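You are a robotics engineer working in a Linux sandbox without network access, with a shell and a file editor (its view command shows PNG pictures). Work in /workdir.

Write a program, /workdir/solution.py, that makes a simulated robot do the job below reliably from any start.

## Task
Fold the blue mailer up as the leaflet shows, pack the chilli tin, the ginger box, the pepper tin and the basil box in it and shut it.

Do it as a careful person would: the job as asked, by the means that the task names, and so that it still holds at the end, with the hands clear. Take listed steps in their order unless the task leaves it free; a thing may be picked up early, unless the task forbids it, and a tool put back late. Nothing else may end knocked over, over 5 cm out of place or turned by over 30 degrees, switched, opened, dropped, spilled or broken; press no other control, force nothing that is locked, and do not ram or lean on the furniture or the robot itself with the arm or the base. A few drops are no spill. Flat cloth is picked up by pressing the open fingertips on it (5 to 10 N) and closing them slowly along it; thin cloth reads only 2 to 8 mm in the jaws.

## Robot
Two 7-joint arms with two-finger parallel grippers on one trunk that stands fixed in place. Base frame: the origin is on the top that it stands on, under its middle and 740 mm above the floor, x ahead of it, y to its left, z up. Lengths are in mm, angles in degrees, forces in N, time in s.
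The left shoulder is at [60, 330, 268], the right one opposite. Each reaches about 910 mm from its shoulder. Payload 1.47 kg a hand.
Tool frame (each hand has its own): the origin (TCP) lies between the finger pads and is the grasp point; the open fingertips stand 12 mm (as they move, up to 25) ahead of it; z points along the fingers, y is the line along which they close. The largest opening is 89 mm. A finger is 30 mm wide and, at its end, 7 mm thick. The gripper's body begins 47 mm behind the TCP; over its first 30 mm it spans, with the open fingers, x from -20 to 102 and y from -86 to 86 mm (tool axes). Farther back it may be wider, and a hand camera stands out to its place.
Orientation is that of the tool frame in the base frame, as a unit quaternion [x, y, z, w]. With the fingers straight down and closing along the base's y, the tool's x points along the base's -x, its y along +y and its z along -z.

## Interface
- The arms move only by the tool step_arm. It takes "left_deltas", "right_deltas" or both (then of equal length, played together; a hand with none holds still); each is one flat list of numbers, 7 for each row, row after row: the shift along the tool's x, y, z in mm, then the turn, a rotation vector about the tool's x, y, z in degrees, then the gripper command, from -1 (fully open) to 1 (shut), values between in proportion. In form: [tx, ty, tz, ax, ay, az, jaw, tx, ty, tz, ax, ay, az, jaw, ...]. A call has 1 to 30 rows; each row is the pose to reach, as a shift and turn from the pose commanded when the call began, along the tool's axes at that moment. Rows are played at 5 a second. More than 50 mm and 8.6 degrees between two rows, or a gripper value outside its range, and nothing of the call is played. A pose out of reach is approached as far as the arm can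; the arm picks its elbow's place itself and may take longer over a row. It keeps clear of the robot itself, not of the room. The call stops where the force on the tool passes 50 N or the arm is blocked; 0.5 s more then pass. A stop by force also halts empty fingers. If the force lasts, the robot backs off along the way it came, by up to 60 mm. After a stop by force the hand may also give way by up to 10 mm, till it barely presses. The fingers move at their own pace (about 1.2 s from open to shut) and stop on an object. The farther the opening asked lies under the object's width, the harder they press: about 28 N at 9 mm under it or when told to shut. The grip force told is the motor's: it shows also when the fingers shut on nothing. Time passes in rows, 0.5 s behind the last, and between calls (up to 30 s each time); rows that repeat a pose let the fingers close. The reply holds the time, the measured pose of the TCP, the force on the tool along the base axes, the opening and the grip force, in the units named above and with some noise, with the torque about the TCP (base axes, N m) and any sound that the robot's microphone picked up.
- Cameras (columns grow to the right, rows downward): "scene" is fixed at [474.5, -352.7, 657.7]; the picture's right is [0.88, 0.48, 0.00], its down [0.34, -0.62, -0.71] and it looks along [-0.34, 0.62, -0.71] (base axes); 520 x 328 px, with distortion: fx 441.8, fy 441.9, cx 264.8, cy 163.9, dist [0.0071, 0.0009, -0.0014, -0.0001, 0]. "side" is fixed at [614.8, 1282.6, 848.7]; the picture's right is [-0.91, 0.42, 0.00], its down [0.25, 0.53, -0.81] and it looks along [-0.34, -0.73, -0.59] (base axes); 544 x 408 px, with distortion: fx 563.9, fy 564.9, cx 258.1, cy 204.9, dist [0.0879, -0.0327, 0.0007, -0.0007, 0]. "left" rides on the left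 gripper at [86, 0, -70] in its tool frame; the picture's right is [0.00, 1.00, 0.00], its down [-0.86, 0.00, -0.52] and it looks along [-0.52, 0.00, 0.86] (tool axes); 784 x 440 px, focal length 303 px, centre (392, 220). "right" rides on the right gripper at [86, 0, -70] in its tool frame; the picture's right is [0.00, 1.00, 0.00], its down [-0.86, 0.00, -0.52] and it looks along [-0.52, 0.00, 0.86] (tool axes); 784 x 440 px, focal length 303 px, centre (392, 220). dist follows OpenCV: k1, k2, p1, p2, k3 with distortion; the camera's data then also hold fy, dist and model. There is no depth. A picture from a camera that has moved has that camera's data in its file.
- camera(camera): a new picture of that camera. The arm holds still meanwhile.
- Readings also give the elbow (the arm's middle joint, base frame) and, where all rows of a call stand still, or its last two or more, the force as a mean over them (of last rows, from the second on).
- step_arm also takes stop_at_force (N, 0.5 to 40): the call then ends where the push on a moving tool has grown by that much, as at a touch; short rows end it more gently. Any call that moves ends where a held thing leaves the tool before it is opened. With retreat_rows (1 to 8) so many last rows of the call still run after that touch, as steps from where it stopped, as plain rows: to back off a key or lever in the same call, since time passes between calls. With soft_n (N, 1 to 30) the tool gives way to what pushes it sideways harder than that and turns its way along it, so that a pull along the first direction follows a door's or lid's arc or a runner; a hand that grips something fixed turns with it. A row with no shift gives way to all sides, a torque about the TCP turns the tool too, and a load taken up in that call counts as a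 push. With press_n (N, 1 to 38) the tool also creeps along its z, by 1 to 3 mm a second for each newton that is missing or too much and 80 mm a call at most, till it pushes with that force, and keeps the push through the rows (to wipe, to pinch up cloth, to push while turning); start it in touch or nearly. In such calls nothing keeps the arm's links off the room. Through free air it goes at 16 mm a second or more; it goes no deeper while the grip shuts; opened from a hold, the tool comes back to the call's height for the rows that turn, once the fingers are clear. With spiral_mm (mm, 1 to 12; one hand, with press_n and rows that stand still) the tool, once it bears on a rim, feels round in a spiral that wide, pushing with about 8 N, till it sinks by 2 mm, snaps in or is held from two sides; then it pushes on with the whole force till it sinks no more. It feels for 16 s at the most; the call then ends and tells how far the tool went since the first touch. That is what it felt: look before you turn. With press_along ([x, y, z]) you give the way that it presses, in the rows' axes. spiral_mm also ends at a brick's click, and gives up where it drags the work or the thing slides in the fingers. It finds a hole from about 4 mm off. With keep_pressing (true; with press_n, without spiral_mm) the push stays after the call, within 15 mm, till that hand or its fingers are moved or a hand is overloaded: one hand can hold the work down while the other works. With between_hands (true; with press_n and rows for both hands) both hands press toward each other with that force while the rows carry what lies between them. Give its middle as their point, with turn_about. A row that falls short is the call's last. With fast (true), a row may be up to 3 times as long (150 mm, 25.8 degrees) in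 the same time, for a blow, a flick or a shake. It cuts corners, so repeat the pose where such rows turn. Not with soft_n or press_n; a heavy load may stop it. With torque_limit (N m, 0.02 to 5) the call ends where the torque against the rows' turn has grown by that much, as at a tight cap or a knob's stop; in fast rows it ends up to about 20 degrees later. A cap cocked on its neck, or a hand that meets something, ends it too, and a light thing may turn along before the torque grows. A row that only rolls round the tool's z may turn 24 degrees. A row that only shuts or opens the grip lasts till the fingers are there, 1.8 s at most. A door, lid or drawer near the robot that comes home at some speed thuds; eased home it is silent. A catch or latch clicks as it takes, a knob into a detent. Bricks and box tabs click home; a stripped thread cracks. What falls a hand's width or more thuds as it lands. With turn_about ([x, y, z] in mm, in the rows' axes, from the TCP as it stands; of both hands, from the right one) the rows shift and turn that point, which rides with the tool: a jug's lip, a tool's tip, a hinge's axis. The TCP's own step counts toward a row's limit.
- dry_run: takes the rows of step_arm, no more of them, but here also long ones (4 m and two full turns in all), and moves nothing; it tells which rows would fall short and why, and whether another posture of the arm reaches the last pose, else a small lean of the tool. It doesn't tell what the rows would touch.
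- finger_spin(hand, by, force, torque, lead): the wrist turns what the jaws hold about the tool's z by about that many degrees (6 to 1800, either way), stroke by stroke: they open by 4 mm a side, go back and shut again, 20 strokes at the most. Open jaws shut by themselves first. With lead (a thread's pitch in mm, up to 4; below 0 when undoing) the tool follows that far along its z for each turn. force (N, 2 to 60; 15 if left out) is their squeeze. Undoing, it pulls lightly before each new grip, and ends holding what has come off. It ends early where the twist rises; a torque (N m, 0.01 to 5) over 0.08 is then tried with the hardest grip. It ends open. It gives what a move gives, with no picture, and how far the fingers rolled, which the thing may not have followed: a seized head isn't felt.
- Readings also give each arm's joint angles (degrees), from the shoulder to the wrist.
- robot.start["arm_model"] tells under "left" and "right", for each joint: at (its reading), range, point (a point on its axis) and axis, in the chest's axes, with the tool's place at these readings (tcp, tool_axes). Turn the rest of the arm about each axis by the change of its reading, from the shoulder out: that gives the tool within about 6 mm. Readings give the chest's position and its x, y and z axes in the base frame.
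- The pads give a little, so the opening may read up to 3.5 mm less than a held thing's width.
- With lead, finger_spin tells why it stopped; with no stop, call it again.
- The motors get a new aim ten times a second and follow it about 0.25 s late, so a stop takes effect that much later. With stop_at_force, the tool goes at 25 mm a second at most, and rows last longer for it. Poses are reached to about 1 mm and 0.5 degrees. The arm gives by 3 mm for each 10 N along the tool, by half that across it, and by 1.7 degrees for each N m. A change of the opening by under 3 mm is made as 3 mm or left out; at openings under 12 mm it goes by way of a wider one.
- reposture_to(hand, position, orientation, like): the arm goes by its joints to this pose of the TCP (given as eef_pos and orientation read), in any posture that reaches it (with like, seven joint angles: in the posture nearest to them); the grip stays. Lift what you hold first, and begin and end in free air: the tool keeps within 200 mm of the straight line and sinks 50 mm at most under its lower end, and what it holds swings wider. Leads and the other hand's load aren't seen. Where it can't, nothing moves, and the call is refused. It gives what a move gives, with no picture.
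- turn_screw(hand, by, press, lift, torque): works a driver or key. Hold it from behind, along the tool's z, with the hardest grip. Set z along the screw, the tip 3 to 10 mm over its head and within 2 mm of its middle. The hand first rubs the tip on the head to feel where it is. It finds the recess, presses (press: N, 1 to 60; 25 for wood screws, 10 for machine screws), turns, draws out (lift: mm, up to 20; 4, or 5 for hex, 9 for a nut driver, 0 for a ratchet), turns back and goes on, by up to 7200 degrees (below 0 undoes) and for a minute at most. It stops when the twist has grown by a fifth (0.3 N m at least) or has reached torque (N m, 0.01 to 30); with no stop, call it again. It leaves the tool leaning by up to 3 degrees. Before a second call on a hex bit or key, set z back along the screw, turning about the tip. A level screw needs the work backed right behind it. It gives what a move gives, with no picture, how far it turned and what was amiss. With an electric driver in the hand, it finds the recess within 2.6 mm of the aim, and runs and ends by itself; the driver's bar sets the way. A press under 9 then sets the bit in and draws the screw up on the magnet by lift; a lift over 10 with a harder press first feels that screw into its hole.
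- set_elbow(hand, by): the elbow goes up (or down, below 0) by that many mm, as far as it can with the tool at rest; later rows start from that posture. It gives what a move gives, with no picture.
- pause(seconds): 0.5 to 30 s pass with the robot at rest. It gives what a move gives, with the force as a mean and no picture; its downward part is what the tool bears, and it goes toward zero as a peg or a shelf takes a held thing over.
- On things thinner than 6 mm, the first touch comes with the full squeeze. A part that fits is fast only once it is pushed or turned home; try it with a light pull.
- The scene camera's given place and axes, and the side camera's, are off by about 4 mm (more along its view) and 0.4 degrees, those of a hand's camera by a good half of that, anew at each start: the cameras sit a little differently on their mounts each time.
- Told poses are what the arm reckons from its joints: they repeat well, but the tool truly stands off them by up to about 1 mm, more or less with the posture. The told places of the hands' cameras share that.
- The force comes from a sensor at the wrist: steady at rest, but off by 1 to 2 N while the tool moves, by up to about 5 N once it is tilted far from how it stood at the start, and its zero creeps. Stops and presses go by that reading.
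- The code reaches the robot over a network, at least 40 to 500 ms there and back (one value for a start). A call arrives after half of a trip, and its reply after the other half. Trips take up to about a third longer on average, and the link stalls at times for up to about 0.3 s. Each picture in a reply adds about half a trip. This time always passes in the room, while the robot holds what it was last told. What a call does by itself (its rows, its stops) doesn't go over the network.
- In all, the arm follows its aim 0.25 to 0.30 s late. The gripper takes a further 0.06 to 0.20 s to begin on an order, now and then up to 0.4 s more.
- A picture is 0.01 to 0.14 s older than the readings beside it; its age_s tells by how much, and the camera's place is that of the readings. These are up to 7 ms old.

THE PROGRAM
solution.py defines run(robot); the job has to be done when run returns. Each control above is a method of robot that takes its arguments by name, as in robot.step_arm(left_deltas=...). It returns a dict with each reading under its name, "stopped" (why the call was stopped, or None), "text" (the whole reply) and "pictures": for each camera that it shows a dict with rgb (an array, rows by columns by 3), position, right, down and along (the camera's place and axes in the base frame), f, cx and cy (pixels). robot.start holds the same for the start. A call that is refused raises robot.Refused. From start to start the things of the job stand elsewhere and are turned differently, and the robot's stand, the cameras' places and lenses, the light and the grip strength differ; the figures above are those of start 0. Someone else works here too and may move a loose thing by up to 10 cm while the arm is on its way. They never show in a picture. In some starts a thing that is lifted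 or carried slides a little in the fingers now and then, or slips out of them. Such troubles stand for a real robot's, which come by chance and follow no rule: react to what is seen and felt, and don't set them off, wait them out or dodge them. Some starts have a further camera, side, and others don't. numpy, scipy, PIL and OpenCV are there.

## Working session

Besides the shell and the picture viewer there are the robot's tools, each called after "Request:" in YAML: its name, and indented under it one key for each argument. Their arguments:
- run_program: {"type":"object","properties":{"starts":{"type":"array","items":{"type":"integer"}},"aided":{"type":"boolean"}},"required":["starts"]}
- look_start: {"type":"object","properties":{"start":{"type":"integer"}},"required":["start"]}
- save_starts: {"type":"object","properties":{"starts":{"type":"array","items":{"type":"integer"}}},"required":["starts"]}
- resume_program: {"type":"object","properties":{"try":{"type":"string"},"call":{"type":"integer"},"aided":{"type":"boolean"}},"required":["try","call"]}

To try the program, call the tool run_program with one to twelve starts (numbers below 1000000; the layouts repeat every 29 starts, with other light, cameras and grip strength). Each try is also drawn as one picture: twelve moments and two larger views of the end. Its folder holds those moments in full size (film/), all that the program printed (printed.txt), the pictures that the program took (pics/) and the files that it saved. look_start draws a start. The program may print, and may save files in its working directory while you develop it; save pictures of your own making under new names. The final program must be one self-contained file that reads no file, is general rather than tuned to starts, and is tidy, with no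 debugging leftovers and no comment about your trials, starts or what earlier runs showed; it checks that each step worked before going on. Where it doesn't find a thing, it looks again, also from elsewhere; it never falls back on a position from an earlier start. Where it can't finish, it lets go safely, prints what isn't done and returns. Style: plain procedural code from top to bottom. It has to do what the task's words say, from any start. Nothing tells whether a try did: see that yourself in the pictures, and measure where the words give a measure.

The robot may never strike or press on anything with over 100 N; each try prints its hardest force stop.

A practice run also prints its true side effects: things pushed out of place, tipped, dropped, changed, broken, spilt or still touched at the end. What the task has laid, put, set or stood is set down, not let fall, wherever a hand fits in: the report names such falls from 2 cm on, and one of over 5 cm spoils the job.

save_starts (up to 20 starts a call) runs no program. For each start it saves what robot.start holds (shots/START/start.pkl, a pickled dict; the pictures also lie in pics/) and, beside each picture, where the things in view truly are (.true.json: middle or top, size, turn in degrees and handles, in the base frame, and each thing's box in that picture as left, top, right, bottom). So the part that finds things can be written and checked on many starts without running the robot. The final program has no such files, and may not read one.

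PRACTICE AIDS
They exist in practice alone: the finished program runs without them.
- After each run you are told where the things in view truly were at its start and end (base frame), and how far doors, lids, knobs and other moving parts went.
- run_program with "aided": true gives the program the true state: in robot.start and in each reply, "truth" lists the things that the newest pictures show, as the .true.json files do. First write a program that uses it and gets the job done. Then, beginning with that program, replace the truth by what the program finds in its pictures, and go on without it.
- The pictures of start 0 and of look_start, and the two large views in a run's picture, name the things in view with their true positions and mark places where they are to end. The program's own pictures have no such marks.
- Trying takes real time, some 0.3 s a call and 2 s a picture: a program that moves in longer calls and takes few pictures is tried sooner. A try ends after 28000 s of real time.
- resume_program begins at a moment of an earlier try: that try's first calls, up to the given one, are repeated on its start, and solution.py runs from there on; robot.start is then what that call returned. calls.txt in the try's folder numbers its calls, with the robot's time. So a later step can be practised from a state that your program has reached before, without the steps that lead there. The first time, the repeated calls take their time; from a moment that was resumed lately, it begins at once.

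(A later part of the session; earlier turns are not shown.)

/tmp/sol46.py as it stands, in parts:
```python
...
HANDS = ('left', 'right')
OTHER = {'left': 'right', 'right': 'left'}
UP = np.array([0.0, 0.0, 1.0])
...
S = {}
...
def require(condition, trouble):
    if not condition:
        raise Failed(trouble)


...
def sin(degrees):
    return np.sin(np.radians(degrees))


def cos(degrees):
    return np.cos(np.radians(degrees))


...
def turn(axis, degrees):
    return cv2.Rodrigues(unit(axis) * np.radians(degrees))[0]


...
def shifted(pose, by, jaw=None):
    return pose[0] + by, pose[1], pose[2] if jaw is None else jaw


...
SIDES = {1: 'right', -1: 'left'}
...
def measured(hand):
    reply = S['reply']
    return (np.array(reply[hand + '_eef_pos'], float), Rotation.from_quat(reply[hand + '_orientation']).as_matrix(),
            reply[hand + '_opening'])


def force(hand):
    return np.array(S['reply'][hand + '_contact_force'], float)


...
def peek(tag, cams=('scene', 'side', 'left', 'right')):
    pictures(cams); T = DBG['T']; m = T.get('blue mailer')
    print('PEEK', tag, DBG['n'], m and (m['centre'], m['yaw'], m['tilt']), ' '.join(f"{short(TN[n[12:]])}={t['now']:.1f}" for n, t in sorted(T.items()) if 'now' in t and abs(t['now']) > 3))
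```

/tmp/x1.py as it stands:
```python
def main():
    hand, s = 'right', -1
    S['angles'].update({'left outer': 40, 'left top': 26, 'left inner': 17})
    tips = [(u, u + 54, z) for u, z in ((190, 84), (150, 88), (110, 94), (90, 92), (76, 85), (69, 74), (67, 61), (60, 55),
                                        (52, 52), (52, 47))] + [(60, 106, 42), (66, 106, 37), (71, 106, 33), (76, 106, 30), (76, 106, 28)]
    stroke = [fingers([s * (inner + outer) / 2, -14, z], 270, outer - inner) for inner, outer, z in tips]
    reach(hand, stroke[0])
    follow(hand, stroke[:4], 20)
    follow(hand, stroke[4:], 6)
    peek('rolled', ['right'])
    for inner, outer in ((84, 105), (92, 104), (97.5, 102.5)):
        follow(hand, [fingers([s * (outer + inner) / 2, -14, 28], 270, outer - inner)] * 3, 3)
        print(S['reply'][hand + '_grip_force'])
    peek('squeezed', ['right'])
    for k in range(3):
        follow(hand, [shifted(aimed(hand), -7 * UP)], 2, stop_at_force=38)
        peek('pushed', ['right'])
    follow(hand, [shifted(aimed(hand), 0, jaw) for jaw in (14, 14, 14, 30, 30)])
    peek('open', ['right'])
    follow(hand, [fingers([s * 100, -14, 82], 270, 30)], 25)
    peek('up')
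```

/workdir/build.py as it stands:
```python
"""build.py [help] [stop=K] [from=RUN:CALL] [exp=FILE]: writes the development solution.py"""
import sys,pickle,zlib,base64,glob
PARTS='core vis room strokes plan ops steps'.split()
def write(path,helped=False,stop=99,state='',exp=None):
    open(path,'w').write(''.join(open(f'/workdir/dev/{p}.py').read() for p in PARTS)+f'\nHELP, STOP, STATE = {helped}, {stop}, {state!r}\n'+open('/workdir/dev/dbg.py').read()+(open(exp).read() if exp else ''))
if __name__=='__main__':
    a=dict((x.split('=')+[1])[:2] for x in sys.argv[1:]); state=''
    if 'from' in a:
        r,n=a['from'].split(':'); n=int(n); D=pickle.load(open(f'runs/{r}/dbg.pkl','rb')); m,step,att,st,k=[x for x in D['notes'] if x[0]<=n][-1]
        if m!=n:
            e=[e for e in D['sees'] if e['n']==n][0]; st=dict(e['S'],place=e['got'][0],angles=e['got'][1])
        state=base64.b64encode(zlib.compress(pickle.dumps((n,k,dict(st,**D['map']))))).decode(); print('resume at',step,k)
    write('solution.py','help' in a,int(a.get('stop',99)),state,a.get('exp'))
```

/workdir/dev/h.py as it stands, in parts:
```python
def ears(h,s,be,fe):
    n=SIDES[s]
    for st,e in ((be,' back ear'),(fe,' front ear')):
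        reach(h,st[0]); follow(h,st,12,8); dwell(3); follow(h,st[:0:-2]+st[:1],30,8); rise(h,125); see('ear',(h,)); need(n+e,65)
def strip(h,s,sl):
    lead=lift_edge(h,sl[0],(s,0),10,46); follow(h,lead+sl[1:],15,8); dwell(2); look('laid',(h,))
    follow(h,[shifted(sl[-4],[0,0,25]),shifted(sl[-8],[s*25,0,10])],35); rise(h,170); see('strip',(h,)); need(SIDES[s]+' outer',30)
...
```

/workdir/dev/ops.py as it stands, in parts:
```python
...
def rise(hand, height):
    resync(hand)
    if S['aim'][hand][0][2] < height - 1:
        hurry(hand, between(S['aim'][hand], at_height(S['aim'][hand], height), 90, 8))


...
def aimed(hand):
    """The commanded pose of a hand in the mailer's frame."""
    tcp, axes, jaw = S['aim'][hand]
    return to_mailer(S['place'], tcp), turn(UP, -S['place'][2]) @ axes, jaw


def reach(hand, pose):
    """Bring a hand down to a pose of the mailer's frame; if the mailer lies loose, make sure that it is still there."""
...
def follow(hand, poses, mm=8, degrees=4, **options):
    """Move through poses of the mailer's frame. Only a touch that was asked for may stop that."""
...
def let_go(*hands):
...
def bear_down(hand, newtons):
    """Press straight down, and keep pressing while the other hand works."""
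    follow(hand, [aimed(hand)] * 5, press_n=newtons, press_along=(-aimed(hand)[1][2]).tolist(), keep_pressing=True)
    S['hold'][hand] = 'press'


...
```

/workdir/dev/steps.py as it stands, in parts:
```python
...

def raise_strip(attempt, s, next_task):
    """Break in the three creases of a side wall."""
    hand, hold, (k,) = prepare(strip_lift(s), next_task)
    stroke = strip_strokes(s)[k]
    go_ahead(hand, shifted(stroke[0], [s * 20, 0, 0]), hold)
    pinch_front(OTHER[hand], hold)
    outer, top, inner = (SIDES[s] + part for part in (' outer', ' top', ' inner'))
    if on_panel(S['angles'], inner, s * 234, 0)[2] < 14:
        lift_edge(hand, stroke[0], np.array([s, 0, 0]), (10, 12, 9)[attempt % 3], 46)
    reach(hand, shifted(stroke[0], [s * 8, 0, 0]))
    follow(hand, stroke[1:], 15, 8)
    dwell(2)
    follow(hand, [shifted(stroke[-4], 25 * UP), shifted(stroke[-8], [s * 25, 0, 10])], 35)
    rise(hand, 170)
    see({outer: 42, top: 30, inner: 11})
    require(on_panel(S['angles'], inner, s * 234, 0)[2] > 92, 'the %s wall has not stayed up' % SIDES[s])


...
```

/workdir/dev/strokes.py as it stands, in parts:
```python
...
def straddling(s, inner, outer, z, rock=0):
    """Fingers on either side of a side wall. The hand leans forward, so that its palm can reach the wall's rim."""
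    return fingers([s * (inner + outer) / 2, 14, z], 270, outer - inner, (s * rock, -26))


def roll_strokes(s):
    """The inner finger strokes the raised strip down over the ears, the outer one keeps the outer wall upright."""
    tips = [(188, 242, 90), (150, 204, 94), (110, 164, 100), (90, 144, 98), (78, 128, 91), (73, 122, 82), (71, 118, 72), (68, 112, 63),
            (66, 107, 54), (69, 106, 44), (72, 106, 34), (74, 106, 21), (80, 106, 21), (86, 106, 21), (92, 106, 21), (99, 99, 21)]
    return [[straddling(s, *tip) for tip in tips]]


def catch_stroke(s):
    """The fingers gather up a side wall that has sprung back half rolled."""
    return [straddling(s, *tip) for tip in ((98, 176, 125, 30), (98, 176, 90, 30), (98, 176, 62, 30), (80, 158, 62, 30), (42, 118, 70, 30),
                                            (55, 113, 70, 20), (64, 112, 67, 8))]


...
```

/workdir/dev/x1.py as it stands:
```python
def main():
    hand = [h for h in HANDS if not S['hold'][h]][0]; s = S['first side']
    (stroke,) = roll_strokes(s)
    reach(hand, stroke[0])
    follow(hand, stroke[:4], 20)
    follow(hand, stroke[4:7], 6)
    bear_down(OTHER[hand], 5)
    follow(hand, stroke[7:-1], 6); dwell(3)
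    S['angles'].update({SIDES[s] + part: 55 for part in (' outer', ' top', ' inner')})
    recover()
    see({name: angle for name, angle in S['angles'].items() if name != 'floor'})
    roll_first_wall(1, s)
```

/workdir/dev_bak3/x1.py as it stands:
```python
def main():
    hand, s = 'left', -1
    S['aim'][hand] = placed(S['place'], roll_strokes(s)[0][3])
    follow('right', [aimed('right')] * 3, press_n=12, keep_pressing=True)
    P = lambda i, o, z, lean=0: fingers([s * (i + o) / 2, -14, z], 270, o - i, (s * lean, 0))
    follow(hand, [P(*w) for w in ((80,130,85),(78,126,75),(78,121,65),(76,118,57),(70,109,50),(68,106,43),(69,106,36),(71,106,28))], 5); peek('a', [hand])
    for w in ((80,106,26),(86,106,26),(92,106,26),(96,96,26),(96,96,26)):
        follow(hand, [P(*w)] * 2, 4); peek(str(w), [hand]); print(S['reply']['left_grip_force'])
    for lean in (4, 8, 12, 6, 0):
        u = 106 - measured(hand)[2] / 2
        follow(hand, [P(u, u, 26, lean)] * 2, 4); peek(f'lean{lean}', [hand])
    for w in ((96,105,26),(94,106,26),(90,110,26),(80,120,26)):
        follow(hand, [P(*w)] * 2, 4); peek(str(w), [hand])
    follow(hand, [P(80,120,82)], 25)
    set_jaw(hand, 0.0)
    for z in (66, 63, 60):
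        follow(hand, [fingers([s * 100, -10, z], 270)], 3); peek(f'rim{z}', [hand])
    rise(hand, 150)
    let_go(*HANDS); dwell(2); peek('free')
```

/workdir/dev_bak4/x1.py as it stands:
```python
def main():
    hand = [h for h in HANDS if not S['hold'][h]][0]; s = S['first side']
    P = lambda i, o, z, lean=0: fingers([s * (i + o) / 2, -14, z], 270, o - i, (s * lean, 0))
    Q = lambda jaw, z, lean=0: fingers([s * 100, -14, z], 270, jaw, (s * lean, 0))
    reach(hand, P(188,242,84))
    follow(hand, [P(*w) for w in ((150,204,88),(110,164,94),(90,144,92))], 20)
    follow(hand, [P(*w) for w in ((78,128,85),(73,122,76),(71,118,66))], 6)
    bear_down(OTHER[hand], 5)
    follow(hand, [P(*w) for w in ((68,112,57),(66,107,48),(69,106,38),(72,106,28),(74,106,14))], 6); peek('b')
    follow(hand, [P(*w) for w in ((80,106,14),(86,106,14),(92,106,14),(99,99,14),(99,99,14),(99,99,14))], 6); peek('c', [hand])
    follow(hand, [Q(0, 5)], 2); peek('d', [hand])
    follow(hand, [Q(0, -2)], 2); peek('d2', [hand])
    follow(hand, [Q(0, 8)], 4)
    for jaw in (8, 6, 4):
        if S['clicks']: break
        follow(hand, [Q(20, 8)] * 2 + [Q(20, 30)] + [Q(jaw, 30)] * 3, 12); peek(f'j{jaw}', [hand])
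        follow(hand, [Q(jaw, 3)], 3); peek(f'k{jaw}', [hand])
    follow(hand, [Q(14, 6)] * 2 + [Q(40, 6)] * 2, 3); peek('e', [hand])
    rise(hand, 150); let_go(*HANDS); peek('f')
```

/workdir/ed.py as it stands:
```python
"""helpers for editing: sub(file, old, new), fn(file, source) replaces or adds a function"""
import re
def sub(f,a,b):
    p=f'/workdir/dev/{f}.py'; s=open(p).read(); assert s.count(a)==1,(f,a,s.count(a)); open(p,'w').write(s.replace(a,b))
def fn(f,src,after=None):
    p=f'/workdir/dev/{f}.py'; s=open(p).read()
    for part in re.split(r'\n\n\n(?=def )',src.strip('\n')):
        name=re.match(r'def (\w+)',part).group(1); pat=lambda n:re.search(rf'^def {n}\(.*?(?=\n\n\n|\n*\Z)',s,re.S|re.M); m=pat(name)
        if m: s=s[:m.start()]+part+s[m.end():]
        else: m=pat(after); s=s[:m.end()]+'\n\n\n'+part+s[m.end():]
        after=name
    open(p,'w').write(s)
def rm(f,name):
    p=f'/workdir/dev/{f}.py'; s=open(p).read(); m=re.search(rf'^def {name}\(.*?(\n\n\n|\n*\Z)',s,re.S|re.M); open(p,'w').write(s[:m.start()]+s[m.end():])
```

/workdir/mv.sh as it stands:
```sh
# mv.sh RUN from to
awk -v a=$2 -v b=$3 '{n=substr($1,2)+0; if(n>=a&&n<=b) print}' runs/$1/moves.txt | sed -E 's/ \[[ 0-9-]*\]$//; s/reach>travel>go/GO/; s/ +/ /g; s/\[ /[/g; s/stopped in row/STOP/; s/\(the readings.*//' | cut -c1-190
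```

```bash
cd /workdir && cat pk.py | head -30; cat > tab.py <<'E'
import sys,re,glob,numpy as np
for r in sys.argv[1:]:
  for d in sorted(glob.glob(f'runs/{r}*')):
    try: L=open(d+'/log.txt').read().splitlines()
    except: continue
    for l in L:
      if l.startswith('PEEK'):
        A={k:float(v) for k,v in re.findall(r'(\w+)=(-?[\d.]+)',l)}; o=''
        for s in 'lr':
          if A.get(s+'i',0)>80:
            a=np.radians(np.cumsum([A[s+'o'],A[s+'t'],A[s+'i']])); u=103.2+np.cos(a)@[63.2,6.7,63.5]; z=1.5+np.sin(a)@[63.2,6.7,63.5]
            o+=f" {s} {A[s+'o']}/{A[s+'t']}/{A[s+'i']} u={u:.1f} z={z:.1f} ears {A.get(s+'fe')},{A.get(s+'be')}"
        if o: print(d[5:8],l.split('(')[0][5:].strip()[:22],o,'f/b',A.get('front'),A.get('back'))
      elif 'click' in l and l.startswith('  #'): print(d[5:8],'   click',l.split()[0])
E
python tab.py 031 032 046 056 057 058 059 060 061 062 | cut -c1-130; sh mv.sh 062_start0 0 9999 | grep roll_in | tail -14 | cut -c1-130
```

```text
"""pk.py RUN CALL...: picture files taken at these calls"""
import sys,pickle,glob,os
d=glob.glob('runs/'+sys.argv[1])[0]; D=pickle.load(open(d+'/dbg.pkl','rb')); F=sorted(glob.glob(d+'/pics/*.png'),key=lambda f:int(os.path.basename(f).split('_')[0]))[-len(D['pics']):]
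print(*[f for f,p in zip(F,D['pics']) if str(p[3]) in sys.argv[2:]])
031    click #80
031    click #97
032    click #6
032    click #13
046   l 89.0/82.0/85.0 u=82.3 z=4.1 ears 89.0,90.0 f/b None None
046   l 89.0/80.0/89.0 u=84.5 z=3.9 ears 89.0,90.0 f/b None None
046 full 323  l 90.0/69.0/107.0 u=92.5 z=3.8 ears 90.0,90.0 f/b None None
046 light 325  l 90.0/74.0/106.0 u=96.8 z=3.0 ears 90.0,90.0 f/b None None
046    click #326
046 down 327  l 90.0/80.0/100.0 u=96.6 z=2.4 ears 90.0,90.0 f/b None None
046 open 329  l 90.0/80.0/99.0 u=95.5 z=2.4 ears 90.0,90.0 f/b None None
046 rim66 333  l 90.0/80.0/99.0 u=95.5 z=2.4 ears 90.0,90.0 f/b None None
046 rim63 335  l 90.0/80.0/99.0 u=95.5 z=2.4 ears 90.0,90.0 f/b None None
046 rim60 337  l 90.0/80.0/99.0 u=95.5 z=2.4 ears 90.0,90.0 f/b None None
046 free 344  l 90.0/81.0/99.0 u=96.6 z=2.2 ears 90.0,None f/b None None
056 c 383  l 90.0/70.0/111.0 u=98.0 z=3.5 ears 90.0,None f/b 91.0 None
056 d 385  l 90.0/70.0/110.0 u=96.9 z=3.5 ears 90.0,None f/b 91.0 None
056    click #386
056 d2 387  l 90.0/80.0/100.0 u=96.6 z=2.4 ears 90.0,None f/b 91.0 None
056 e 390  l 90.0/80.0/99.0 u=95.5 z=2.4 ears 90.0,None f/b 91.0 None
056 f 396  l 90.0/80.0/99.0 u=95.5 z=2.4 ears 90.0,None f/b None None
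057 flat 378  l 90.0/69.0/111.0 u=96.9 z=3.6 ears 90.0,90.0 f/b None None
057 slid 384  l 90.0/70.0/110.0 u=96.9 z=3.5 ears 90.0,90.0 f/b None None
058 shut 378  l 90.0/69.0/111.0 u=96.9 z=3.6 ears 90.0,90.0 f/b None None
058 j0z16 380  l 90.0/70.0/110.0 u=96.9 z=3.5 ears 90.0,90.0 f/b None None
058 j3.5z16 382  l 90.0/70.0/110.0 u=96.9 z=3.5 ears 90.0,90.0 f/b None None
058 j3.5z12 384  l 90.0/70.0/110.0 u=96.9 z=3.5 ears 90.0,90.0 f/b None None
058 j7z12 386  l 90.0/70.0/110.0 u=96.9 z=3.5 ears 90.0,90.0 f/b None None
058 j7z8 388  l 90.0/69.0/111.0 u=96.9 z=3.6 ears 90.0,90.0 f/b None None
058 j10.2z8 390  l 90.0/67.0/112.0 u=95.9 z=3.8 ears 90.0,90.0 f/b None None
058 j0z8 392  l 90.0/67.0/113.0 u=97.0 z=3.8 ears 90.0,90.0 f/b None None
058 j0z-4 394  l 90.0/67.0/113.0 u=97.0 z=3.8 ears 90.0,90.0 f/b None None
059 shut 378  l 90.0/68.8/111.2 u=97.0 z=3.6 ears 89.6,89.6 f/b None None
059 leant 381  l 90.1/66.9/113.0 u=96.9 z=3.8 ears 89.7,89.7 f/b 91.1 None
059 z16 383  l 90.4/66.9/113.0 u=96.9 z=3.8 ears 90.0,90.0 f/b 91.0 None
059 z12 385  l 90.4/67.2/112.7 u=96.9 z=3.8 ears 90.0,90.0 f/b 91.0 None
059 z8 387  l 90.4/67.6/112.4 u=97.0 z=3.7 ears 90.0,90.0 f/b 91.0 None
059 z4 389  l 90.4/68.4/111.6 u=97.0 z=3.6 ears 90.0,90.0 f/b 91.0 None
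059 z0 391  l 90.4/70.2/109.9 u=97.0 z=3.4 ears 90.0,90.0 f/b 91.0 None
059 z-4 393  l 90.4/73.2/107.0 u=97.0 z=3.1 ears 90.0,90.0 f/b 90.9 None
059 end 395  l 90.4/74.3/105.8 u=96.9 z=3.0 ears 90.0,90.0 f/b 90.9 None
059    click #396
059 f 402  l 89.6/82.5/96.8 u=95.8 z=2.1 ears 89.6,None f/b None None
060 flat 378  l 90.0/69.2/110.9 u=97.0 z=3.6 ears 89.6,89.6 f/b None None
060    click #386
 #428 t=643 r roll_first_wall>roll_in tip [-83.1 10.4 41.3] F [12.1 3.2 28.2] oF [0.1 -2.3 5. ] op 57.2 g24 
 #429 t=646 r roll_first_wall>roll_in tip [-88.6 9.8 36.1] F [3.4 1.4 24.4] oF [1. -0.4 7.6] op 54.4 g23 
 #430 t=649 r roll_first_wall>roll_in tip [-100.1 14.7 18.7] F [-2.7 -0.8 0.1] oF [1.3 -1.5 5. ] op 9.2 g25 STOP 8 (right hand): t
 #431 t=650 r roll_first_wall>roll_in tip [-97.9 14.2 20.2] F [-2.6 -0.5 -0.8] oF [1.5 -1.1 5.2] op 9.2 g25 
 #433 t=653 r roll_first_wall>roll_in tip [-98.3 13.7 18.2] F [-11.6 5.4 31.3] oF [0.9 -1.4 5. ] op 9.2 g25 
 #434 t=655 r roll_first_wall>roll_in tip [-96.8 12. 14.2] F [-4.9 1.6 17.5] oF [1. -1.3 5.1] op 12.0 g2 
 #435 t=656 r roll_first_wall>roll_in tip [-96.4 11.1 13.2] F [-8.6 3.1 26.6] oF [1.2 -1.3 5.1] op 12.4 g3 
 #436 t=658 r roll_first_wall>roll_in tip [-97.9 12.2 13.8] F [-0.2 -2.2 3.6] oF [1.3 -2.3 5.3] op 9.6 g25 
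 #437 t=661 r roll_first_wall>roll_in tip [-97.5 12.5 13.2] F [-14.8 6.1 38.2] oF [1.7 -1.7 4.3] op 9.6 g25 
 #438 t=663 r roll_first_wall>roll_in tip [-95.2 11. 12.1] F [-9.9 6.1 32.6] oF [0.6 -1.3 4.9] op 12.4 g3 
 #439 t=664 r roll_first_wall>roll_in tip [-94.4 10.2 11.7] F [-8.1 5.9 31.1] oF [1. -1.1 4.9] op 15.2 
 #441 t=667 r roll_first_wall>roll_in tip [-99.2 14. 18.3] F [-0.2 0.1 0.8] oF [0.7 -1.3 5.4] op 40.4 
 #442 t=668 r roll_first_wall>roll_in tip [-100.2 14.1 100.2] F [-1.1 -0.7 0.1] oF [0.5 -0.5 4.5] op 40.4 
 #443 t=669 r roll_first_wall>roll_in>rise tip [-99.3 13.6 148.6] F [-0.9 -0.7 0.1] oF [0.6 -0.5 4.5] op 40.4 Traceback (most recent call last):
  File "/workdir/tab.py", line 11, in <module>
    a=np.radians(np.cumsum([A[s+'o'],A[s+'t'],A[s+'i']])); u=103.2+np.cos(a)@[63.2,6.7,63.5]; z=1.5+np.sin(a)@[63.2,6.7,63.5]
                                     ~^^^^^^^
KeyError: 'lt'
```

```bash
cd /workdir && sed -i "s/if A.get(s+'i',0)>80:/if A.get(s+'i',0)>80 and s+'t' in A and s+'o' in A:/" tab.py; python tab.py 060 061 062 | cut -c1-130; sh mv.sh 059_start0 379 400 | cut -c1-120; sh mv.sh 060_start0 377 390 | cut -c1-130;  sh mv.sh 060_start0 400 470 | grep roll_in | cut -c1-130
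```

```text
060 flat 378  l 90.0/69.2/110.9 u=97.0 z=3.6 ears 89.6,89.6 f/b None None
060    click #386
060 flat 430  l 89.6/91.1/88.2 u=95.7 z=1.1 ears None,None r 90.0/71.9/108.3 u=97.1 z=3.3 ears 89.6,None f/b 90.0 88.6
060    click #432
060 slid 433  l 89.6/91.1/88.2 u=95.7 z=1.1 ears None,None r 89.6/81.5/97.9 u=95.9 z=2.2 ears 89.6,None f/b 90.0 89.1
062 flat 432  l 90.5/57.9/121.6 u=96.9 z=4.7 ears 89.9,89.9 f/b None None
062 slid 440  l 89.9/69.5/109.4 u=95.7 z=3.6 ears 89.6,89.6 f/b None None
 #379 t=556 r tip [-99.8 12.9 21.9] F [-2.1 -1.8 0. ] oF [1.3 0.8 6.7] op 11.6 g12 
 #382 t=558 r tip [-99.7 13.1 19.8] F [-6.2 -1. 10. ] oF [0.8 0.2 4.6] op 11.6 g11 
 #384 t=559 r tip [-99.8 13.1 18.3] F [-7.3 0.9 16.2] oF [1. 0.1 4.5] op 12.0 g12 
 #386 t=560 r tip [-99.7 13. 15.1] F [-7.2 0.7 16.3] oF [1.1 0.2 4.5] op 12.0 g12 
 #388 t=562 r tip [-99.7 13.1 12.5] F [-9.6 1.9 21.1] oF [1.3 0.2 4.6] op 12.0 g12 
 #390 t=563 r tip [-99.4 12.3 11.6] F [-13.1 3.6 28.9] oF [1.4 0.1 4.6] op 11.6 g12 
 #392 t=564 r tip [-99.3 11.7 10.4] F [-17.3 3.9 37.6] oF [1.8 0.1 4.5] op 11.6 g13 
 #396 t=568 r tip [-100.5 14. 24.8] F [-0.9 -0.6 -0.1] oF [1.3 -0.2 5.3] op 40.4 ['heard: click, click']
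 #397 t=569 r rise tip [-100.5 14.1 127.7] F [-1. -0.4 0. ] oF [1.6 -0.1 5.1] op 40.4 
 #398 t=570 l let_go tip [101.6 3.5 61.5] F [0.8 -0.5 0.4] oF [-1.1 -0.2 0.1] op 20.0 
 #377 t=553 r roll_in tip [-100.3 13.9 20.6] F [-3.3 -0.9 0.5] oF [1.2 -0.8 5.4] op 9.2 g28 
 #379 t=554 r roll_in tip [-99.3 14.4 20.1] F [1.1 0.2 1. ] oF [1.3 -0.7 5.5] op 11.6 
 #380 t=556 r roll_in tip [-99. 13.2 14.3] F [-3.5 1.6 11.2] oF [1.2 -0.7 5.5] op 11.6 
 #381 t=557 r roll_in tip [-98.8 12.2 13.2] F [-6.9 3.6 21.4] oF [1.2 -0.7 5.4] op 11.6 
 #382 t=559 r roll_in tip [-98.9 12. 13.1] F [-9.7 5.5 27.7] oF [1.2 -0.8 5.2] op 11.6 g9 
 #383 t=561 r roll_in tip [-97.5 10.9 12.6] F [-9.3 4.6 26. ] oF [0.9 -1.1 4.9] op 12.4 
 #384 t=562 r roll_in tip [-98.7 11. 13.2] F [-0.6 -1.5 4.8] oF [1.3 -2.1 5.7] op 9.6 g28 
 #385 t=565 r roll_in tip [-97. 10. 12.2] F [-6.9 1.5 35.2] oF [1.5 -1.6 4.6] op 9.6 g28 
 #386 t=566 r roll_in tip [-94.9 9.7 10.2] F [-4.6 3.2 27.7] oF [1.2 -1.6 5.7] op 12.0 g3 ['heard: click, click']
 #388 t=569 r roll_in tip [-100.4 14. 17.7] F [-1. -0.4 -0.2] oF [1.4 -0.8 5.3] op 40.0 
 #389 t=570 r roll_in tip [-100.4 13.8 99.9] F [-1.2 -0.2 0. ] oF [1.3 -0.9 5.4] op 40.0 
 #390 t=571 r roll_in>rise tip [-100.1 13.7 147.1] F [-0.9 0. -0.3] oF [1.4 -0.8 5.4] op 40.0 
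 #425 t=619 l roll_in>GO>swing tip [214.4 14.6 147.3] F [2.2 -1.3 0.7] oF [-0.9 -0.9 0.2] op 0.0 g22 
 #426 t=620 l roll_in>GO tip [214.5 13.9 90. ] F [1.9 -1.4 0.7] oF [-0.8 -0.9 0.5] op 54.0 
 #427 t=623 l roll_in tip [116.2 14. 97.9] F [2.8 -1.4 1.1] oF [-1.4 -0.6 0.3] op 54.0 
 #428 t=625 l roll_in tip [93.4 13.5 72.4] F [2.9 -1.5 2.8] oF [-1.7 -1.3 0.5] op 46.8 
 #429 t=630 l roll_in tip [98.9 13.2 22.6] F [1.7 0.1 10.8] oF [-0.6 -1. 0.7] op 9.6 g28 
 #431 t=632 l roll_in tip [98.8 14.4 19.9] F [1.6 -0.8 1. ] oF [0.1 -0.9 0.1] op 11.2 
 #432 t=633 l roll_in tip [99.2 12.8 12.7] F [0.2 0.6 7.7] oF [-0. -0.8 0.4] op 11.2 ['heard: click, click']
 #434 t=636 l roll_in tip [99.9 13.7 18. ] F [2. -1. 0.9] oF [-0.7 -0.8 0.5] op 40.4 
 #435 t=637 l roll_in tip [99.2 13.9 100. ] F [2.1 -1.2 1. ] oF [-0.5 -1. 0.5] op 40.4 
 #436 t=638 l roll_in>rise tip [99.4 13.8 148.2] F [2.4 -1.1 1. ] oF [-0.6 -1.1 0.4] op 40.4 
```

```bash
cd /workdir && cp -r dev dev_bak5 && python - <<'E'
from ed import *
sub('strokes',"(s * rock, -26))","(s * rock, -29))")
fn('strokes','''def catch_stroke(s, outer):
    """The fingers gather up a side wall that has sprung back half rolled."""
    stroke = [straddling(s, 57 + 55 * cos(angle), 109 + 55 * cos(angle), 16 + 55 * sin(angle), 28) for angle in np.linspace(outer - 14, 84, 5)]
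    return [shifted(stroke[0], 70 * UP)] + stroke + [straddling(s, 66, 114, 70, 12)]''')
fn('steps','''def seat_tabs(hand, s, jaw):
    """With the fingers lightly shut on a rolled wall, the palm presses on its rim till the tabs click."""
    follow(hand, [straddling(s, 99.5 - jaw / 2, 99.5 + jaw / 2, z) for z in (21, 21, 21, 14)], 3)
    for newtons, opening in ((20, jaw), (32, jaw), (38, jaw), (38, jaw), (36, 13)):
        if S['clicks'] < 2:
            follow(hand, [shifted(aimed(hand), 0.35 * (force(hand) - newtons * UP) @ turn(UP, S['place'][2]), opening)] * 2, 3)
            peek('j%s n%s' % (opening, newtons), [hand])  # DEV
    follow(hand, [straddling(s, 93, 106, 21)], 5)


def roll_in(hand, s):
    """Roll a side wall in over the ears, squeeze it flat and press its tabs into their slots."""
    outer, top, inner = (SIDES[s] + part for part in (' outer', ' top', ' inner'))
    (stroke,) = roll_strokes(s)
    if S['angles'][top] + S['angles'][inner] > 68:
        stroke[:7] = catch_stroke(s, S['angles'][outer])
    reach(hand, stroke[0])
    follow(hand, stroke[:4], 20)
    follow(hand, stroke[4:7], 6)
    if S['hold'][OTHER[hand]] == 'press':
        bear_down(OTHER[hand], 5)
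    S['clicks'] = 0
    S['angles'].update({outer: 55, top: 55, inner: 55})
    follow(hand, stroke[7:] + stroke[-1:] * 2, 6)
    for jaw in (9, 7.5, 9):
        # The tabs scrape over the floor; where they stick, rocking the grip outward eases them on.
        for rock in (0, 10, 10, 12, 12, 12):
            if S['clicks'] < 2 and measured(hand)[2] > 11.5:
                middle = max(105.5 - measured(hand)[2] / 2, 98)
                follow(hand, [straddling(s, middle, middle, 21, angle) for angle in (rock, rock, 0, 0)])
        peek('flat', [hand])  # DEV
        if S['clicks'] < 2 and 7 < measured(hand)[2] < 13:
            seat_tabs(hand, s, jaw)
    follow(hand, [straddling(s, 80, 120, z) for z in (21, 21, 100)], 25)
    rise(hand, 170)
    require(S['clicks'], 'the tabs of the %s wall have not clicked home' % SIDES[s])
    S['angles'].update({SIDES[s] + part: 90 for part in (' outer', ' top', ' inner', ' back ear', ' front ear')}, front=89, back=89)
    S['front at rest'] = 89''','raise_strip')
E
cat > dev/x3.py <<'E'
def main():
    hand = [h for h in HANDS if not S['hold'][h]][0]; s = S['first side']
    roll_in(hand, s)
    let_go(*HANDS)
    peek('end', [hand])
E
python build.py from=048_start0:371 exp=dev/x1.py; grep -n "^def " dev/steps.py | sed -n 8,14p
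```

```text
resume at roll_first_wall 8
114:def raise_strip(attempt, s, next_task):
132:def seat_tabs(hand, s, jaw):
142:def roll_in(hand, s):
172:def roll_first_wall(attempt, s):
194:def roll_second_wall(attempt, s):
203:def table_spots(middle, radius):
208:def spice_grips(name):
```

Request:
resume_program:
  try: "048_start0"
  call: 371
  aided: true

```text
start 0: the program ran to its end; ended at 660 s after 70 calls; force stops 0; side effects: parcel right front ear is still touched; parcel right back ear is still touched; parcel left side is still touched; parcel left roll is still touched; parcel left inner is still touched; parcel right dust is still touched; picture: runs/063_start0/film.png
truly, at the start (base frame, mm): blue mailer middle [214.0, 170.0, 2.0], turned 56.0 degrees; chilli tin middle [342.0, 600.0, 15.0], turned 97.0 degrees; blue mailer inside top [211.0, 172.0, 3.0], turned 56.0 degrees; ginger box middle [262.0, 590.0, 15.0], turned 97.0 degrees; pepper tin middle [183.0, 580.0, 15.0], turned 97.0 degrees; basil box middle [103.0, 570.0, 15.0], turned 97.0 degrees; green napkin middle [203.0, 836.0, 18.0], its own corners [[233.0, 820.0, 1.0], [243.0, 941.0, 10.0], [107.0, 831.0, 51.0], [133.0, 759.0, 1.0]], 30% lying open; blue checked towel middle [-76.0, 843.0, 16.0], its own corners [[58.0, 832.0, 1.0], [13.0, 906.0, 5.0], [-216.0, 831.0, 3.0], [-114.0, 706.0, 1.0]], 30% lying open; white parts tray middle [223.0, 585.0, 6.0], turned 97.0 degrees; blue mailer front wall middle [291.0, 119.0, 2.0], turned to 0.0 degrees (shut 90.0, open 0.0); blue mailer right front ear middle [361.0, 226.0, 2.0], turned to -0.0 degrees (shut 90.0, open 0.0); blue mailer left front ear middle [220.0, 13.0, 2.0], turned to -0.0 degrees (shut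 90.0, open 0.0); blue mailer right outer wall middle [289.0, 283.0, 2.0], turned to 0.0 degrees (shut 90.0, open 0.0); blue mailer right wall top middle [308.0, 312.0, 2.0], turned to 0.0 degrees (shut 90.0, open 0.0); blue mailer left outer wall middle [139.0, 58.0, 2.0], turned to 0.0 degrees (shut 90.0, open 0.0); blue mailer right inner wall middle [327.0, 340.0, 2.0], turned to 0.0 degrees (shut 90.0, open 0.0)
truly, at the end (base frame, mm): blue mailer middle [317.0, 129.0, 2.0], turned 79.0 degrees; chilli tin middle [342.0, 600.0, 15.0], turned 97.0 degrees; blue mailer inside top [313.0, 130.0, 3.0], turned 79.0 degrees; ginger box middle [262.0, 590.0, 15.0], turned 97.0 degrees; pepper tin middle [183.0, 580.0, 15.0], turned 97.0 degrees; basil box middle [103.0, 570.0, 15.0], turned 97.0 degrees; blue mailer left inner wall middle [299.0, 34.0, 36.0], turned to 109.6 degrees (shut 90.0, open 0.0); blue mailer left outer wall middle [298.0, 27.0, 33.0], turned to 89.9 degrees (shut 90.0, open 0.0); blue mailer left wall top middle [298.0, 31.0, 66.0], turned to 69.2 degrees (shut 90.0, open 0.0); blue mailer left back ear middle [265.0, 37.0, 31.0], turned to 89.6 degrees (shut 90.0, open 0.0); blue mailer left front ear middle [331.0, 24.0, 31.0], turned to 89.6 degrees (shut 90.0, open 0.0); blue mailer right back ear middle [304.0, 240.0, 31.0], turned to 75.3 degrees (shut 90.0, open 0.0); blue mailer right front ear middle [371.0, 226.0, 31.0], turned to 78.9 degrees (shut 90.0, open 0.0); blue mailer right outer wall middle [343.0, 261.0, 2.0], turned to 0.4 degrees (shut 90.0, open 0.0); blue mailer right lid wing middle [280.0, 254.0, 125.0], turned to 0.2 degrees (shut 90.0, open 0.0); blue mailer right wall top middle [350.0, 296.0, 2.0], turned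 to -0.2 degrees (shut 90.0, open 0.0)
truly, parts that move: blue mailer front wall turns from 90 (shut) to 0 (open) degrees: 0 at the start, 0 to 92.2 on the way, 92.2 at the end; blue mailer right front ear turns from 90 (shut) to 0 (open) degrees: -0 at the start, -0 to 86.5 on the way, 78.9 at the end; blue mailer left front ear turns from 90 (shut) to 0 (open) degrees: -0 at the start, -0 to 89.7 on the way, 89.6 at the end; blue mailer right outer wall turns from 90 (shut) to 0 (open) degrees: 0 at the start, 0 to 0.6 on the way, 0.4 at the end; blue mailer right wall top turns from 90 (shut) to 0 (open) degrees: 0 at the start, -0.2 to 0 on the way, -0.2 at the end; blue mailer left outer wall turns from 90 (shut) to 0 (open) degrees: 0 at the start, 0 to 90.1 on the way, 89.9 at the end; blue mailer right inner wall turns from 90 (shut) to 0 (open) degrees: 0 at the start, 0 to 0.2 on the way, 0.2 at the end; blue mailer right back ear turns from 90 (shut) to 0 (open) degrees: 82.3 at the start, 75.1 to 82.3 on the way, 75.3 at the end
```

```bash
cd /workdir && cat > xt.sh <<'E'
r=${1:-$(ls runs | tail -1)}; (python tab.py $r | sed -E 's/^[0-9]+ (.*) ([0-9]+)  /#\2 \1 /; s/^[0-9]+ +click (#[0-9]+)/\1 CLICK/; s/ ears.*//'; sh mv.sh $r 0 9999 | grep -v GO | grep "roll_in" | sed -E 's/^ //; s/ t=[0-9]+//; s/ [a-z_>]+ tip//; s/oF [^]]*\]//') | sort -s -t'#' -k2 -n | cut -c1-110; grep -v "^  #\|^PEEK\|^##" runs/$r/log.txt | tail -4
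E
sh xt.sh
```

```text
#423 r [-110. 14.5 63.4] F [-1.8 -0.5 0.6]  op 50.0 
#424 r [-89.7 14.2 70.8] F [-0.6 0.1 1. ]  op 47.6 
#425 l [101.4 0.8 39.6] F [1.2 -1.7 6.2]  op 22.0 
#426 r [-99.5 14.6 20.1] F [-3. -1.9 0.3]  op 9.2 g28 
#427 flat l 90.1/68.0/112.0 u=97.0 z=3.7
#428 r [-99.3 13.6 18. ] F [-5.4 2.6 11.2]  op 10.0 g3 
#429 r [-99.2 13. 16.9] F [-3.8 2.9 15.6]  op 10.0 g2 
#430 j9 n20 l 90.0/69.0/110.2 u=96.1 z=3.6
#431 r [-99.3 12.4 16.1] F [-5. 2.7 23.8]  op 10.4 g4 
#432 j9 n32 l 89.9/69.3/109.7 u=95.8 z=3.6
#433 r [-99.8 11.6 15.4] F [-2.5 0.5 3.1]  op 10.4 g3 STOP 3 (right hand): the held thing left the tool 
#434 r [-99.7 11.9 15.6] F [-2.2 0.6 3.1]  op 10.4 g4 STOP 6 (right hand): the held thing left the tool 
#435 r [-99.9 12.1 15.5] F [-2.8 0.8 3.8]  op 10.4 g4 STOP 6 (right hand): the held thing left the tool 
#436 r [-99.8 12.2 15.1] F [-3. 0.8 4.2]  op 10.4 g3 STOP 7 (right hand): the held thing left the tool 
#437 r [-100.2 13. 15.4] F [-3.3 1.4 4.8]  op 10.4 g4 STOP 7 (right hand): the held thing left the tool 
#438 r [-100.2 13.2 15.4] F [-3.3 1.3 5.2]  op 10.4 g3 STOP 6 (right hand): the held thing left the tool 
#439 r [-100.2 13.3 15.1] F [-3.3 1.6 5.2]  op 10.4 g4 STOP 7 (right hand): the held thing left the tool 
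#440 r [-99.9 13.4 15.4] F [-3.1 1.1 5.1]  op 10.0 g4 STOP 6 (right hand): the held thing left the tool 
#441 r [-99.9 13.5 15.4] F [-2.9 1.4 4.9]  op 10.4 g4 STOP 7 (right hand): the held thing left the tool 
   plan 20 right (array([102. ,   3.1,  79.5]), 0) [0 0]
FAILED stopped in row 7 (right hand): the held thing left the tool; the commanded pose is now the measured one
end 441 660.4 30
```

```bash
cd /workdir && python - <<'E'
from ed import *
sub('steps',"for jaw in (9, 7.5, 9):","for jaw in (6, 4, 7):")
E
python build.py from=048_start0:371 exp=dev/x1.py
```

```text
resume at roll_first_wall 8
```

Request:
resume_program:
  try: "048_start0"
  call: 371
  aided: true

```text
start 0: the program ran to its end; ended at 672 s after 98 calls; force stops 0; side effects: parcel right front ear is still touched; parcel right back ear is still touched; picture: runs/064_start0/film.png
truly, at the start (base frame, mm): blue mailer middle [214.0, 170.0, 2.0], turned 56.0 degrees; chilli tin middle [342.0, 600.0, 15.0], turned 97.0 degrees; blue mailer inside top [211.0, 172.0, 3.0], turned 56.0 degrees; ginger box middle [262.0, 590.0, 15.0], turned 97.0 degrees; pepper tin middle [183.0, 580.0, 15.0], turned 97.0 degrees; basil box middle [103.0, 570.0, 15.0], turned 97.0 degrees; green napkin middle [203.0, 836.0, 18.0], its own corners [[233.0, 820.0, 1.0], [243.0, 941.0, 10.0], [107.0, 831.0, 51.0], [133.0, 759.0, 1.0]], 30% lying open; blue checked towel middle [-76.0, 843.0, 16.0], its own corners [[58.0, 832.0, 1.0], [13.0, 906.0, 5.0], [-216.0, 831.0, 3.0], [-114.0, 706.0, 1.0]], 30% lying open; white parts tray middle [223.0, 585.0, 6.0], turned 97.0 degrees; blue mailer front wall middle [291.0, 119.0, 2.0], turned to 0.0 degrees (shut 90.0, open 0.0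); blue mailer right front ear middle [361.0, 226.0, 2.0], turned to -0.0 degrees (shut 90.0, open 0.0); blue mailer left front ear middle [220.0, 13.0, 2.0], turned to -0.0 degrees (shut 90.0, open 0.0); blue mailer right outer wall middle [289.0, 283.0, 2.0], turned to 0.0 degrees (shut 90.0, open 0.0); blue mailer right wall top middle [308.0, 312.0, 2.0], turned to 0.0 degrees (shut 90.0, open 0.0); blue mailer left outer wall middle [139.0, 58.0, 2.0], turned to 0.0 degrees (shut 90.0, open 0.0); blue mailer right inner wall middle [327.0, 340.0, 2.0], turned to 0.0 degrees (shut 90.0, open 0.0)
truly, at the end (base frame, mm): blue mailer middle [317.0, 131.0, 2.0], turned 78.0 degrees; chilli tin middle [342.0, 600.0, 15.0], turned 97.0 degrees; blue mailer inside top [313.0, 131.0, 3.0], turned 78.0 degrees; ginger box middle [262.0, 590.0, 15.0], turned 97.0 degrees; pepper tin middle [183.0, 580.0, 15.0], turned 97.0 degrees; basil box middle [103.0, 570.0, 15.0], turned 97.0 degrees; blue mailer right back ear middle [306.0, 242.0, 32.0], turned to 76.1 degrees (shut 90.0, open 0.0); blue mailer right front ear middle [372.0, 226.0, 31.0], turned to 80.7 degrees (shut 90.0, open 0.0); blue mailer right outer wall middle [345.0, 263.0, 2.0], turned to 0.4 degrees (shut 90.0, open 0.0); blue mailer left lid wing middle [231.0, 31.0, 125.0], turned to -1.4 degrees (shut 90.0, open 0.0); blue mailer right lid wing middle [280.0, 256.0, 125.0], turned to 0.2 degrees (shut 90.0, open 0.0); blue mailer right wall top middle [353.0, 297.0, 2.0], turned to -0.2 degrees (shut 90.0, open 0.0); blue mailer left wall top middle [296.0, 33.0, 66.0], turned to 69.4 degrees (shut 90.0, open 0.0); blue mailer right inner wall middle [360.0, 330.0, 2.0], turned to 0.1 degrees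 (shut 90.0, open 0.0); blue mailer back wall middle [257.0, 143.0, 33.0], turned to 90.2 degrees (shut 90.0, open 0.0); blue mailer front wall middle [376.0, 118.0, 33.0], turned to 91.3 degrees (shut 90.0, open 0.0)
truly, parts that move: blue mailer front wall turns from 90 (shut) to 0 (open) degrees: 0 at the start, 0 to 92.2 on the way, 91.3 at the end; blue mailer right front ear turns from 90 (shut) to 0 (open) degrees: -0 at the start, -0 to 86.5 on the way, 80.7 at the end; blue mailer left front ear turns from 90 (shut) to 0 (open) degrees: -0 at the start, -0 to 89.7 on the way, 89.6 at the end; blue mailer right outer wall turns from 90 (shut) to 0 (open) degrees: 0 at the start, 0 to 0.5 on the way, 0.4 at the end; blue mailer right wall top turns from 90 (shut) to 0 (open) degrees: 0 at the start, -0.2 to 0 on the way, -0.2 at the end; blue mailer left outer wall turns from 90 (shut) to 0 (open) degrees: 0 at the start, 0 to 90.2 on the way, 89.9 at the end; blue mailer right inner wall turns from 90 (shut) to 0 (open) degrees: 0 at the start, 0 to 0.2 on the way, 0.1 at the end; blue mailer right back ear turns from 90 (shut) to 0 (open) degrees: 82.3 at the start, 76.1 to 82.3 on the way, 76.1 at the end
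```

```bash
cd /workdir && sh xt.sh
```

```text
#423 r [-110.1 14.4 63.2] F [-2.1 -0.6 0.2]  op 51.6 
#424 r [-90.1 14.2 69.8] F [-1.5 -0.4 0.3]  op 48.0 
#425 l [101.8 1. 40.7] F [0.8 -0.4 6.8]  op 21.2 
#426 r [-99.4 13.8 20.6] F [-0.8 -1.5 0.3]  op 9.2 g28 
#427 flat l 90.2/65.5/114.4 u=97.0 z=4.0
#428 r [-99.2 14. 19.1] F [-5.9 1.8 13.9]  op 9.6 g8 
#429 r [-99.2 13.8 18.6] F [-2.6 1. 15. ]  op 9.6 g8 
#430 j6 n20 l 90.1/67.3/112.6 u=96.9 z=3.8
#431 r [-99.2 12.8 16.9] F [-6. 4.3 26.4]  op 9.6 g7 
#432 j6 n32 l 90.0/69.0/111.0 u=96.9 z=3.6
#433 r [-99.1 12.5 16.2] F [-4.5 2.5 30.8]  op 9.6 g8 
#434 j6 n38 l 90.0/69.9/110.2 u=97.0 z=3.5
#435 r [-99. 12.3 15.7] F [-4.4 1.9 35.3]  op 9.6 g8 
#436 j6 n38 l 89.9/70.5/109.6 u=97.0 z=3.4
#437 r [-98.1 11.2 14.2] F [1.5 0.1 29.6]  op 12.8 
#438 j13 n36 l 89.8/71.5/107.5 u=95.7 z=3.4
#439 r [-100. 14.2 21.4] F [-1. -0.5 -0.1]  op 12.8 
#440 r [-99.5 14. 21. ] F [-3.3 -1.9 0.9]  op 9.6 g27 
#441 flat l 90.0/69.6/110.5 u=97.0 z=3.5
#442 r [-99.4 14.3 20.7] F [-8.3 2.4 17.7]  op 9.6 g15 
#443 r [-99.4 14.3 20.7] F [-3.2 2.2 17.4]  op 9.6 g15 
#444 j4 n20 l 90.0/69.4/110.6 u=96.9 z=3.6
#445 r [-99.4 14. 18.4] F [-2.4 0.6 20.9]  op 9.6 g15 
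#446 j4 n32 l 90.0/69.4/110.6 u=96.9 z=3.6
#447 r [-99.3 13.3 17.1] F [-7.3 3.8 32.7]  op 9.6 g15 
#448 j4 n38 l 90.0/69.8/110.2 u=96.9 z=3.5
#449 r [-99.2 13. 16.7] F [-2.2 1.3 34.8]  op 9.6 g15 
#450 j4 n38 l 89.9/70.3/109.8 u=97.0 z=3.5
#451 r [-98.6 11.5 14.2] F [-1.4 0.7 29.8]  op 12.8 
#452 j13 n36 l 89.8/71.4/107.6 u=95.7 z=3.4
#453 r [-99.6 14.3 21.2] F [-0.7 -0.7 0. ]  op 12.8 
#454 r [-99.5 13.9 21.4] F [-3.4 -1.3 3. ]  op 9.2 g28 
#455 flat l 90.0/69.5/110.5 u=96.9 z=3.5
#456 r [-99.5 13.4 18.6] F [-5.5 1.4 11. ]  op 9.6 g6 
#457 r [-99.5 12.7 17.9] F [-3.5 1.2 14.7]  op 9.6 g5 
#458 j7 n20 l 90.0/68.8/111.2 u=97.0 z=3.6
#459 r [-99.1 11.9 16.3] F [-6.6 2.4 26. ]  op 9.6 g6 
#460 j7 n32 l 90.0/69.5/110.4 u=96.8 z=3.5
#461 r [-99.2 11.5 15.4] F [-4.5 2.5 32. ]  op 10.0 g6 
#462 j7 n38 l 89.9/70.3/109.4 u=96.6 z=3.5
#463 r [-99.2 11.2 14.9] F [-4.7 2.2 35.5]  op 10.0 g6 
#464 j7 n38 l 89.9/70.9/108.7 u=96.4 z=3.4
#465 r [-98.6 10.4 14. ] F [-0.7 1.2 32.1]  op 12.4 
#466 j13 n36 l 89.7/71.8/107.2 u=95.7 z=3.3
#467 r [-99.6 14.4 21.1] F [-0.7 -0.4 -0.1]  op 12.4 
#468 r [-100.2 13.9 100.2] F [-0.7 -0.7 -0.4]  op 40.4 
#469 r [-100.2 13.7 148.7] F [-1. -0.5 0.2]  op 40.4 
   plan 20 right (array([102. ,   3.1,  79.5]), 0) [0 0]
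FAILED the tabs of the left wall have not clicked home
end 469 671.6 24
```

```bash
cd /workdir && python - <<'E'
from ed import *
sub('steps','''till the tabs click."""
''','''till the tabs click."""
    if S['hold'][OTHER[hand]] == 'press':
        let_go(OTHER[hand])
    peek('free', [hand])  # DEV
''')
E
sed -i 's/; s\/ ears.\*\/\/.;/; s\/ ears [^ ]*\/\/'"'"';/' xt.sh; python build.py from=048_start0:371 exp=dev/x1.py
```

```text
resume at roll_first_wall 8
```

Request:
resume_program:
  try: "048_start0"
  call: 371
  aided: true

```text
start 0: the program ran to its end; ended at 646 s after 72 calls; force stops 0; side effects: none; picture: runs/065_start0/film.png
truly, at the start (base frame, mm): blue mailer middle [214.0, 170.0, 2.0], turned 56.0 degrees; chilli tin middle [342.0, 600.0, 15.0], turned 97.0 degrees; blue mailer inside top [211.0, 172.0, 3.0], turned 56.0 degrees; ginger box middle [262.0, 590.0, 15.0], turned 97.0 degrees; pepper tin middle [183.0, 580.0, 15.0], turned 97.0 degrees; basil box middle [103.0, 570.0, 15.0], turned 97.0 degrees; green napkin middle [203.0, 836.0, 18.0], its own corners [[233.0, 820.0, 1.0], [243.0, 941.0, 10.0], [107.0, 831.0, 51.0], [133.0, 759.0, 1.0]], 30% lying open; blue checked towel middle [-76.0, 843.0, 16.0], its own corners [[58.0, 832.0, 1.0], [13.0, 906.0, 5.0], [-216.0, 831.0, 3.0], [-114.0, 706.0, 1.0]], 30% lying open; white parts tray middle [223.0, 585.0, 6.0], turned 97.0 degrees; blue mailer front wall middle [291.0, 119.0, 2.0], turned to 0.0 degrees (shut 90.0, open 0.0); blue mailer right front ear middle [361.0, 226.0, 2.0], turned to -0.0 degrees (shut 90.0, open 0.0); blue mailer left front ear middle [220.0, 13.0, 2.0], turned to -0.0 degrees (shut 90.0, open 0.0); blue mailer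 right outer wall middle [289.0, 283.0, 2.0], turned to 0.0 degrees (shut 90.0, open 0.0); blue mailer right wall top middle [308.0, 312.0, 2.0], turned to 0.0 degrees (shut 90.0, open 0.0); blue mailer left outer wall middle [139.0, 58.0, 2.0], turned to 0.0 degrees (shut 90.0, open 0.0); blue mailer right inner wall middle [327.0, 340.0, 2.0], turned to 0.0 degrees (shut 90.0, open 0.0)
truly, at the end (base frame, mm): blue mailer middle [319.0, 131.0, 2.0], turned 79.0 degrees; chilli tin middle [342.0, 600.0, 15.0], turned 97.0 degrees; blue mailer inside top [316.0, 131.0, 3.0], turned 79.0 degrees; ginger box middle [262.0, 590.0, 15.0], turned 97.0 degrees; pepper tin middle [183.0, 580.0, 15.0], turned 97.0 degrees; basil box middle [103.0, 570.0, 15.0], turned 97.0 degrees; blue mailer right back ear middle [305.0, 242.0, 33.0], turned to 76.7 degrees (shut 90.0, open 0.0); blue mailer right front ear middle [373.0, 225.0, 32.0], turned to 82.2 degrees (shut 90.0, open 0.0); blue mailer right lid wing middle [276.0, 257.0, 125.0], turned to 0.2 degrees (shut 90.0, open 0.0); blue mailer left lid wing middle [230.0, 31.0, 125.0], turned to -1.5 degrees (shut 90.0, open 0.0); blue mailer right outer wall middle [346.0, 263.0, 2.0], turned to 0.3 degrees (shut 90.0, open 0.0); blue mailer left wall top middle [300.0, 32.0, 65.0], turned to 81.1 degrees (shut 90.0, open 0.0); blue mailer right wall top middle [353.0, 297.0, 2.0], turned to -0.2 degrees (shut 90.0, open 0.0); blue mailer lid middle [253.0, 144.0, 124.0], turned to -1.2 degrees (shut 90.0, open 0.0); blue mailer tuck flap middle [248.0, 145.0, 212.0], turned to 1.1 degrees (shut 90.0, open 0.0); blue mailer back wall middle [258.0, 143.0, 33.0], turned to 87.6 degrees (shut 90.0, open 0.0)
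truly, parts that move: blue mailer front wall turns from 90 (shut) to 0 (open) degrees: 0 at the start, 0 to 92.2 on the way, 92.2 at the end; blue mailer right front ear turns from 90 (shut) to 0 (open) degrees: -0 at the start, -0 to 86.5 on the way, 82.2 at the end; blue mailer left front ear turns from 90 (shut) to 0 (open) degrees: -0 at the start, -0 to 89.7 on the way, 89.6 at the end; blue mailer right outer wall turns from 90 (shut) to 0 (open) degrees: 0 at the start, 0 to 0.6 on the way, 0.3 at the end; blue mailer right wall top turns from 90 (shut) to 0 (open) degrees: 0 at the start, -0.2 to 0 on the way, -0.2 at the end; blue mailer left outer wall turns from 90 (shut) to 0 (open) degrees: 0 at the start, 0 to 90.1 on the way, 89.6 at the end; blue mailer right inner wall turns from 90 (shut) to 0 (open) degrees: 0 at the start, 0 to 0.2 on the way, 0.2 at the end; blue mailer right back ear turns from 90 (shut) to 0 (open) degrees: 82.3 at the start, 76.6 to 82.3 on the way, 76.7 at the end
```

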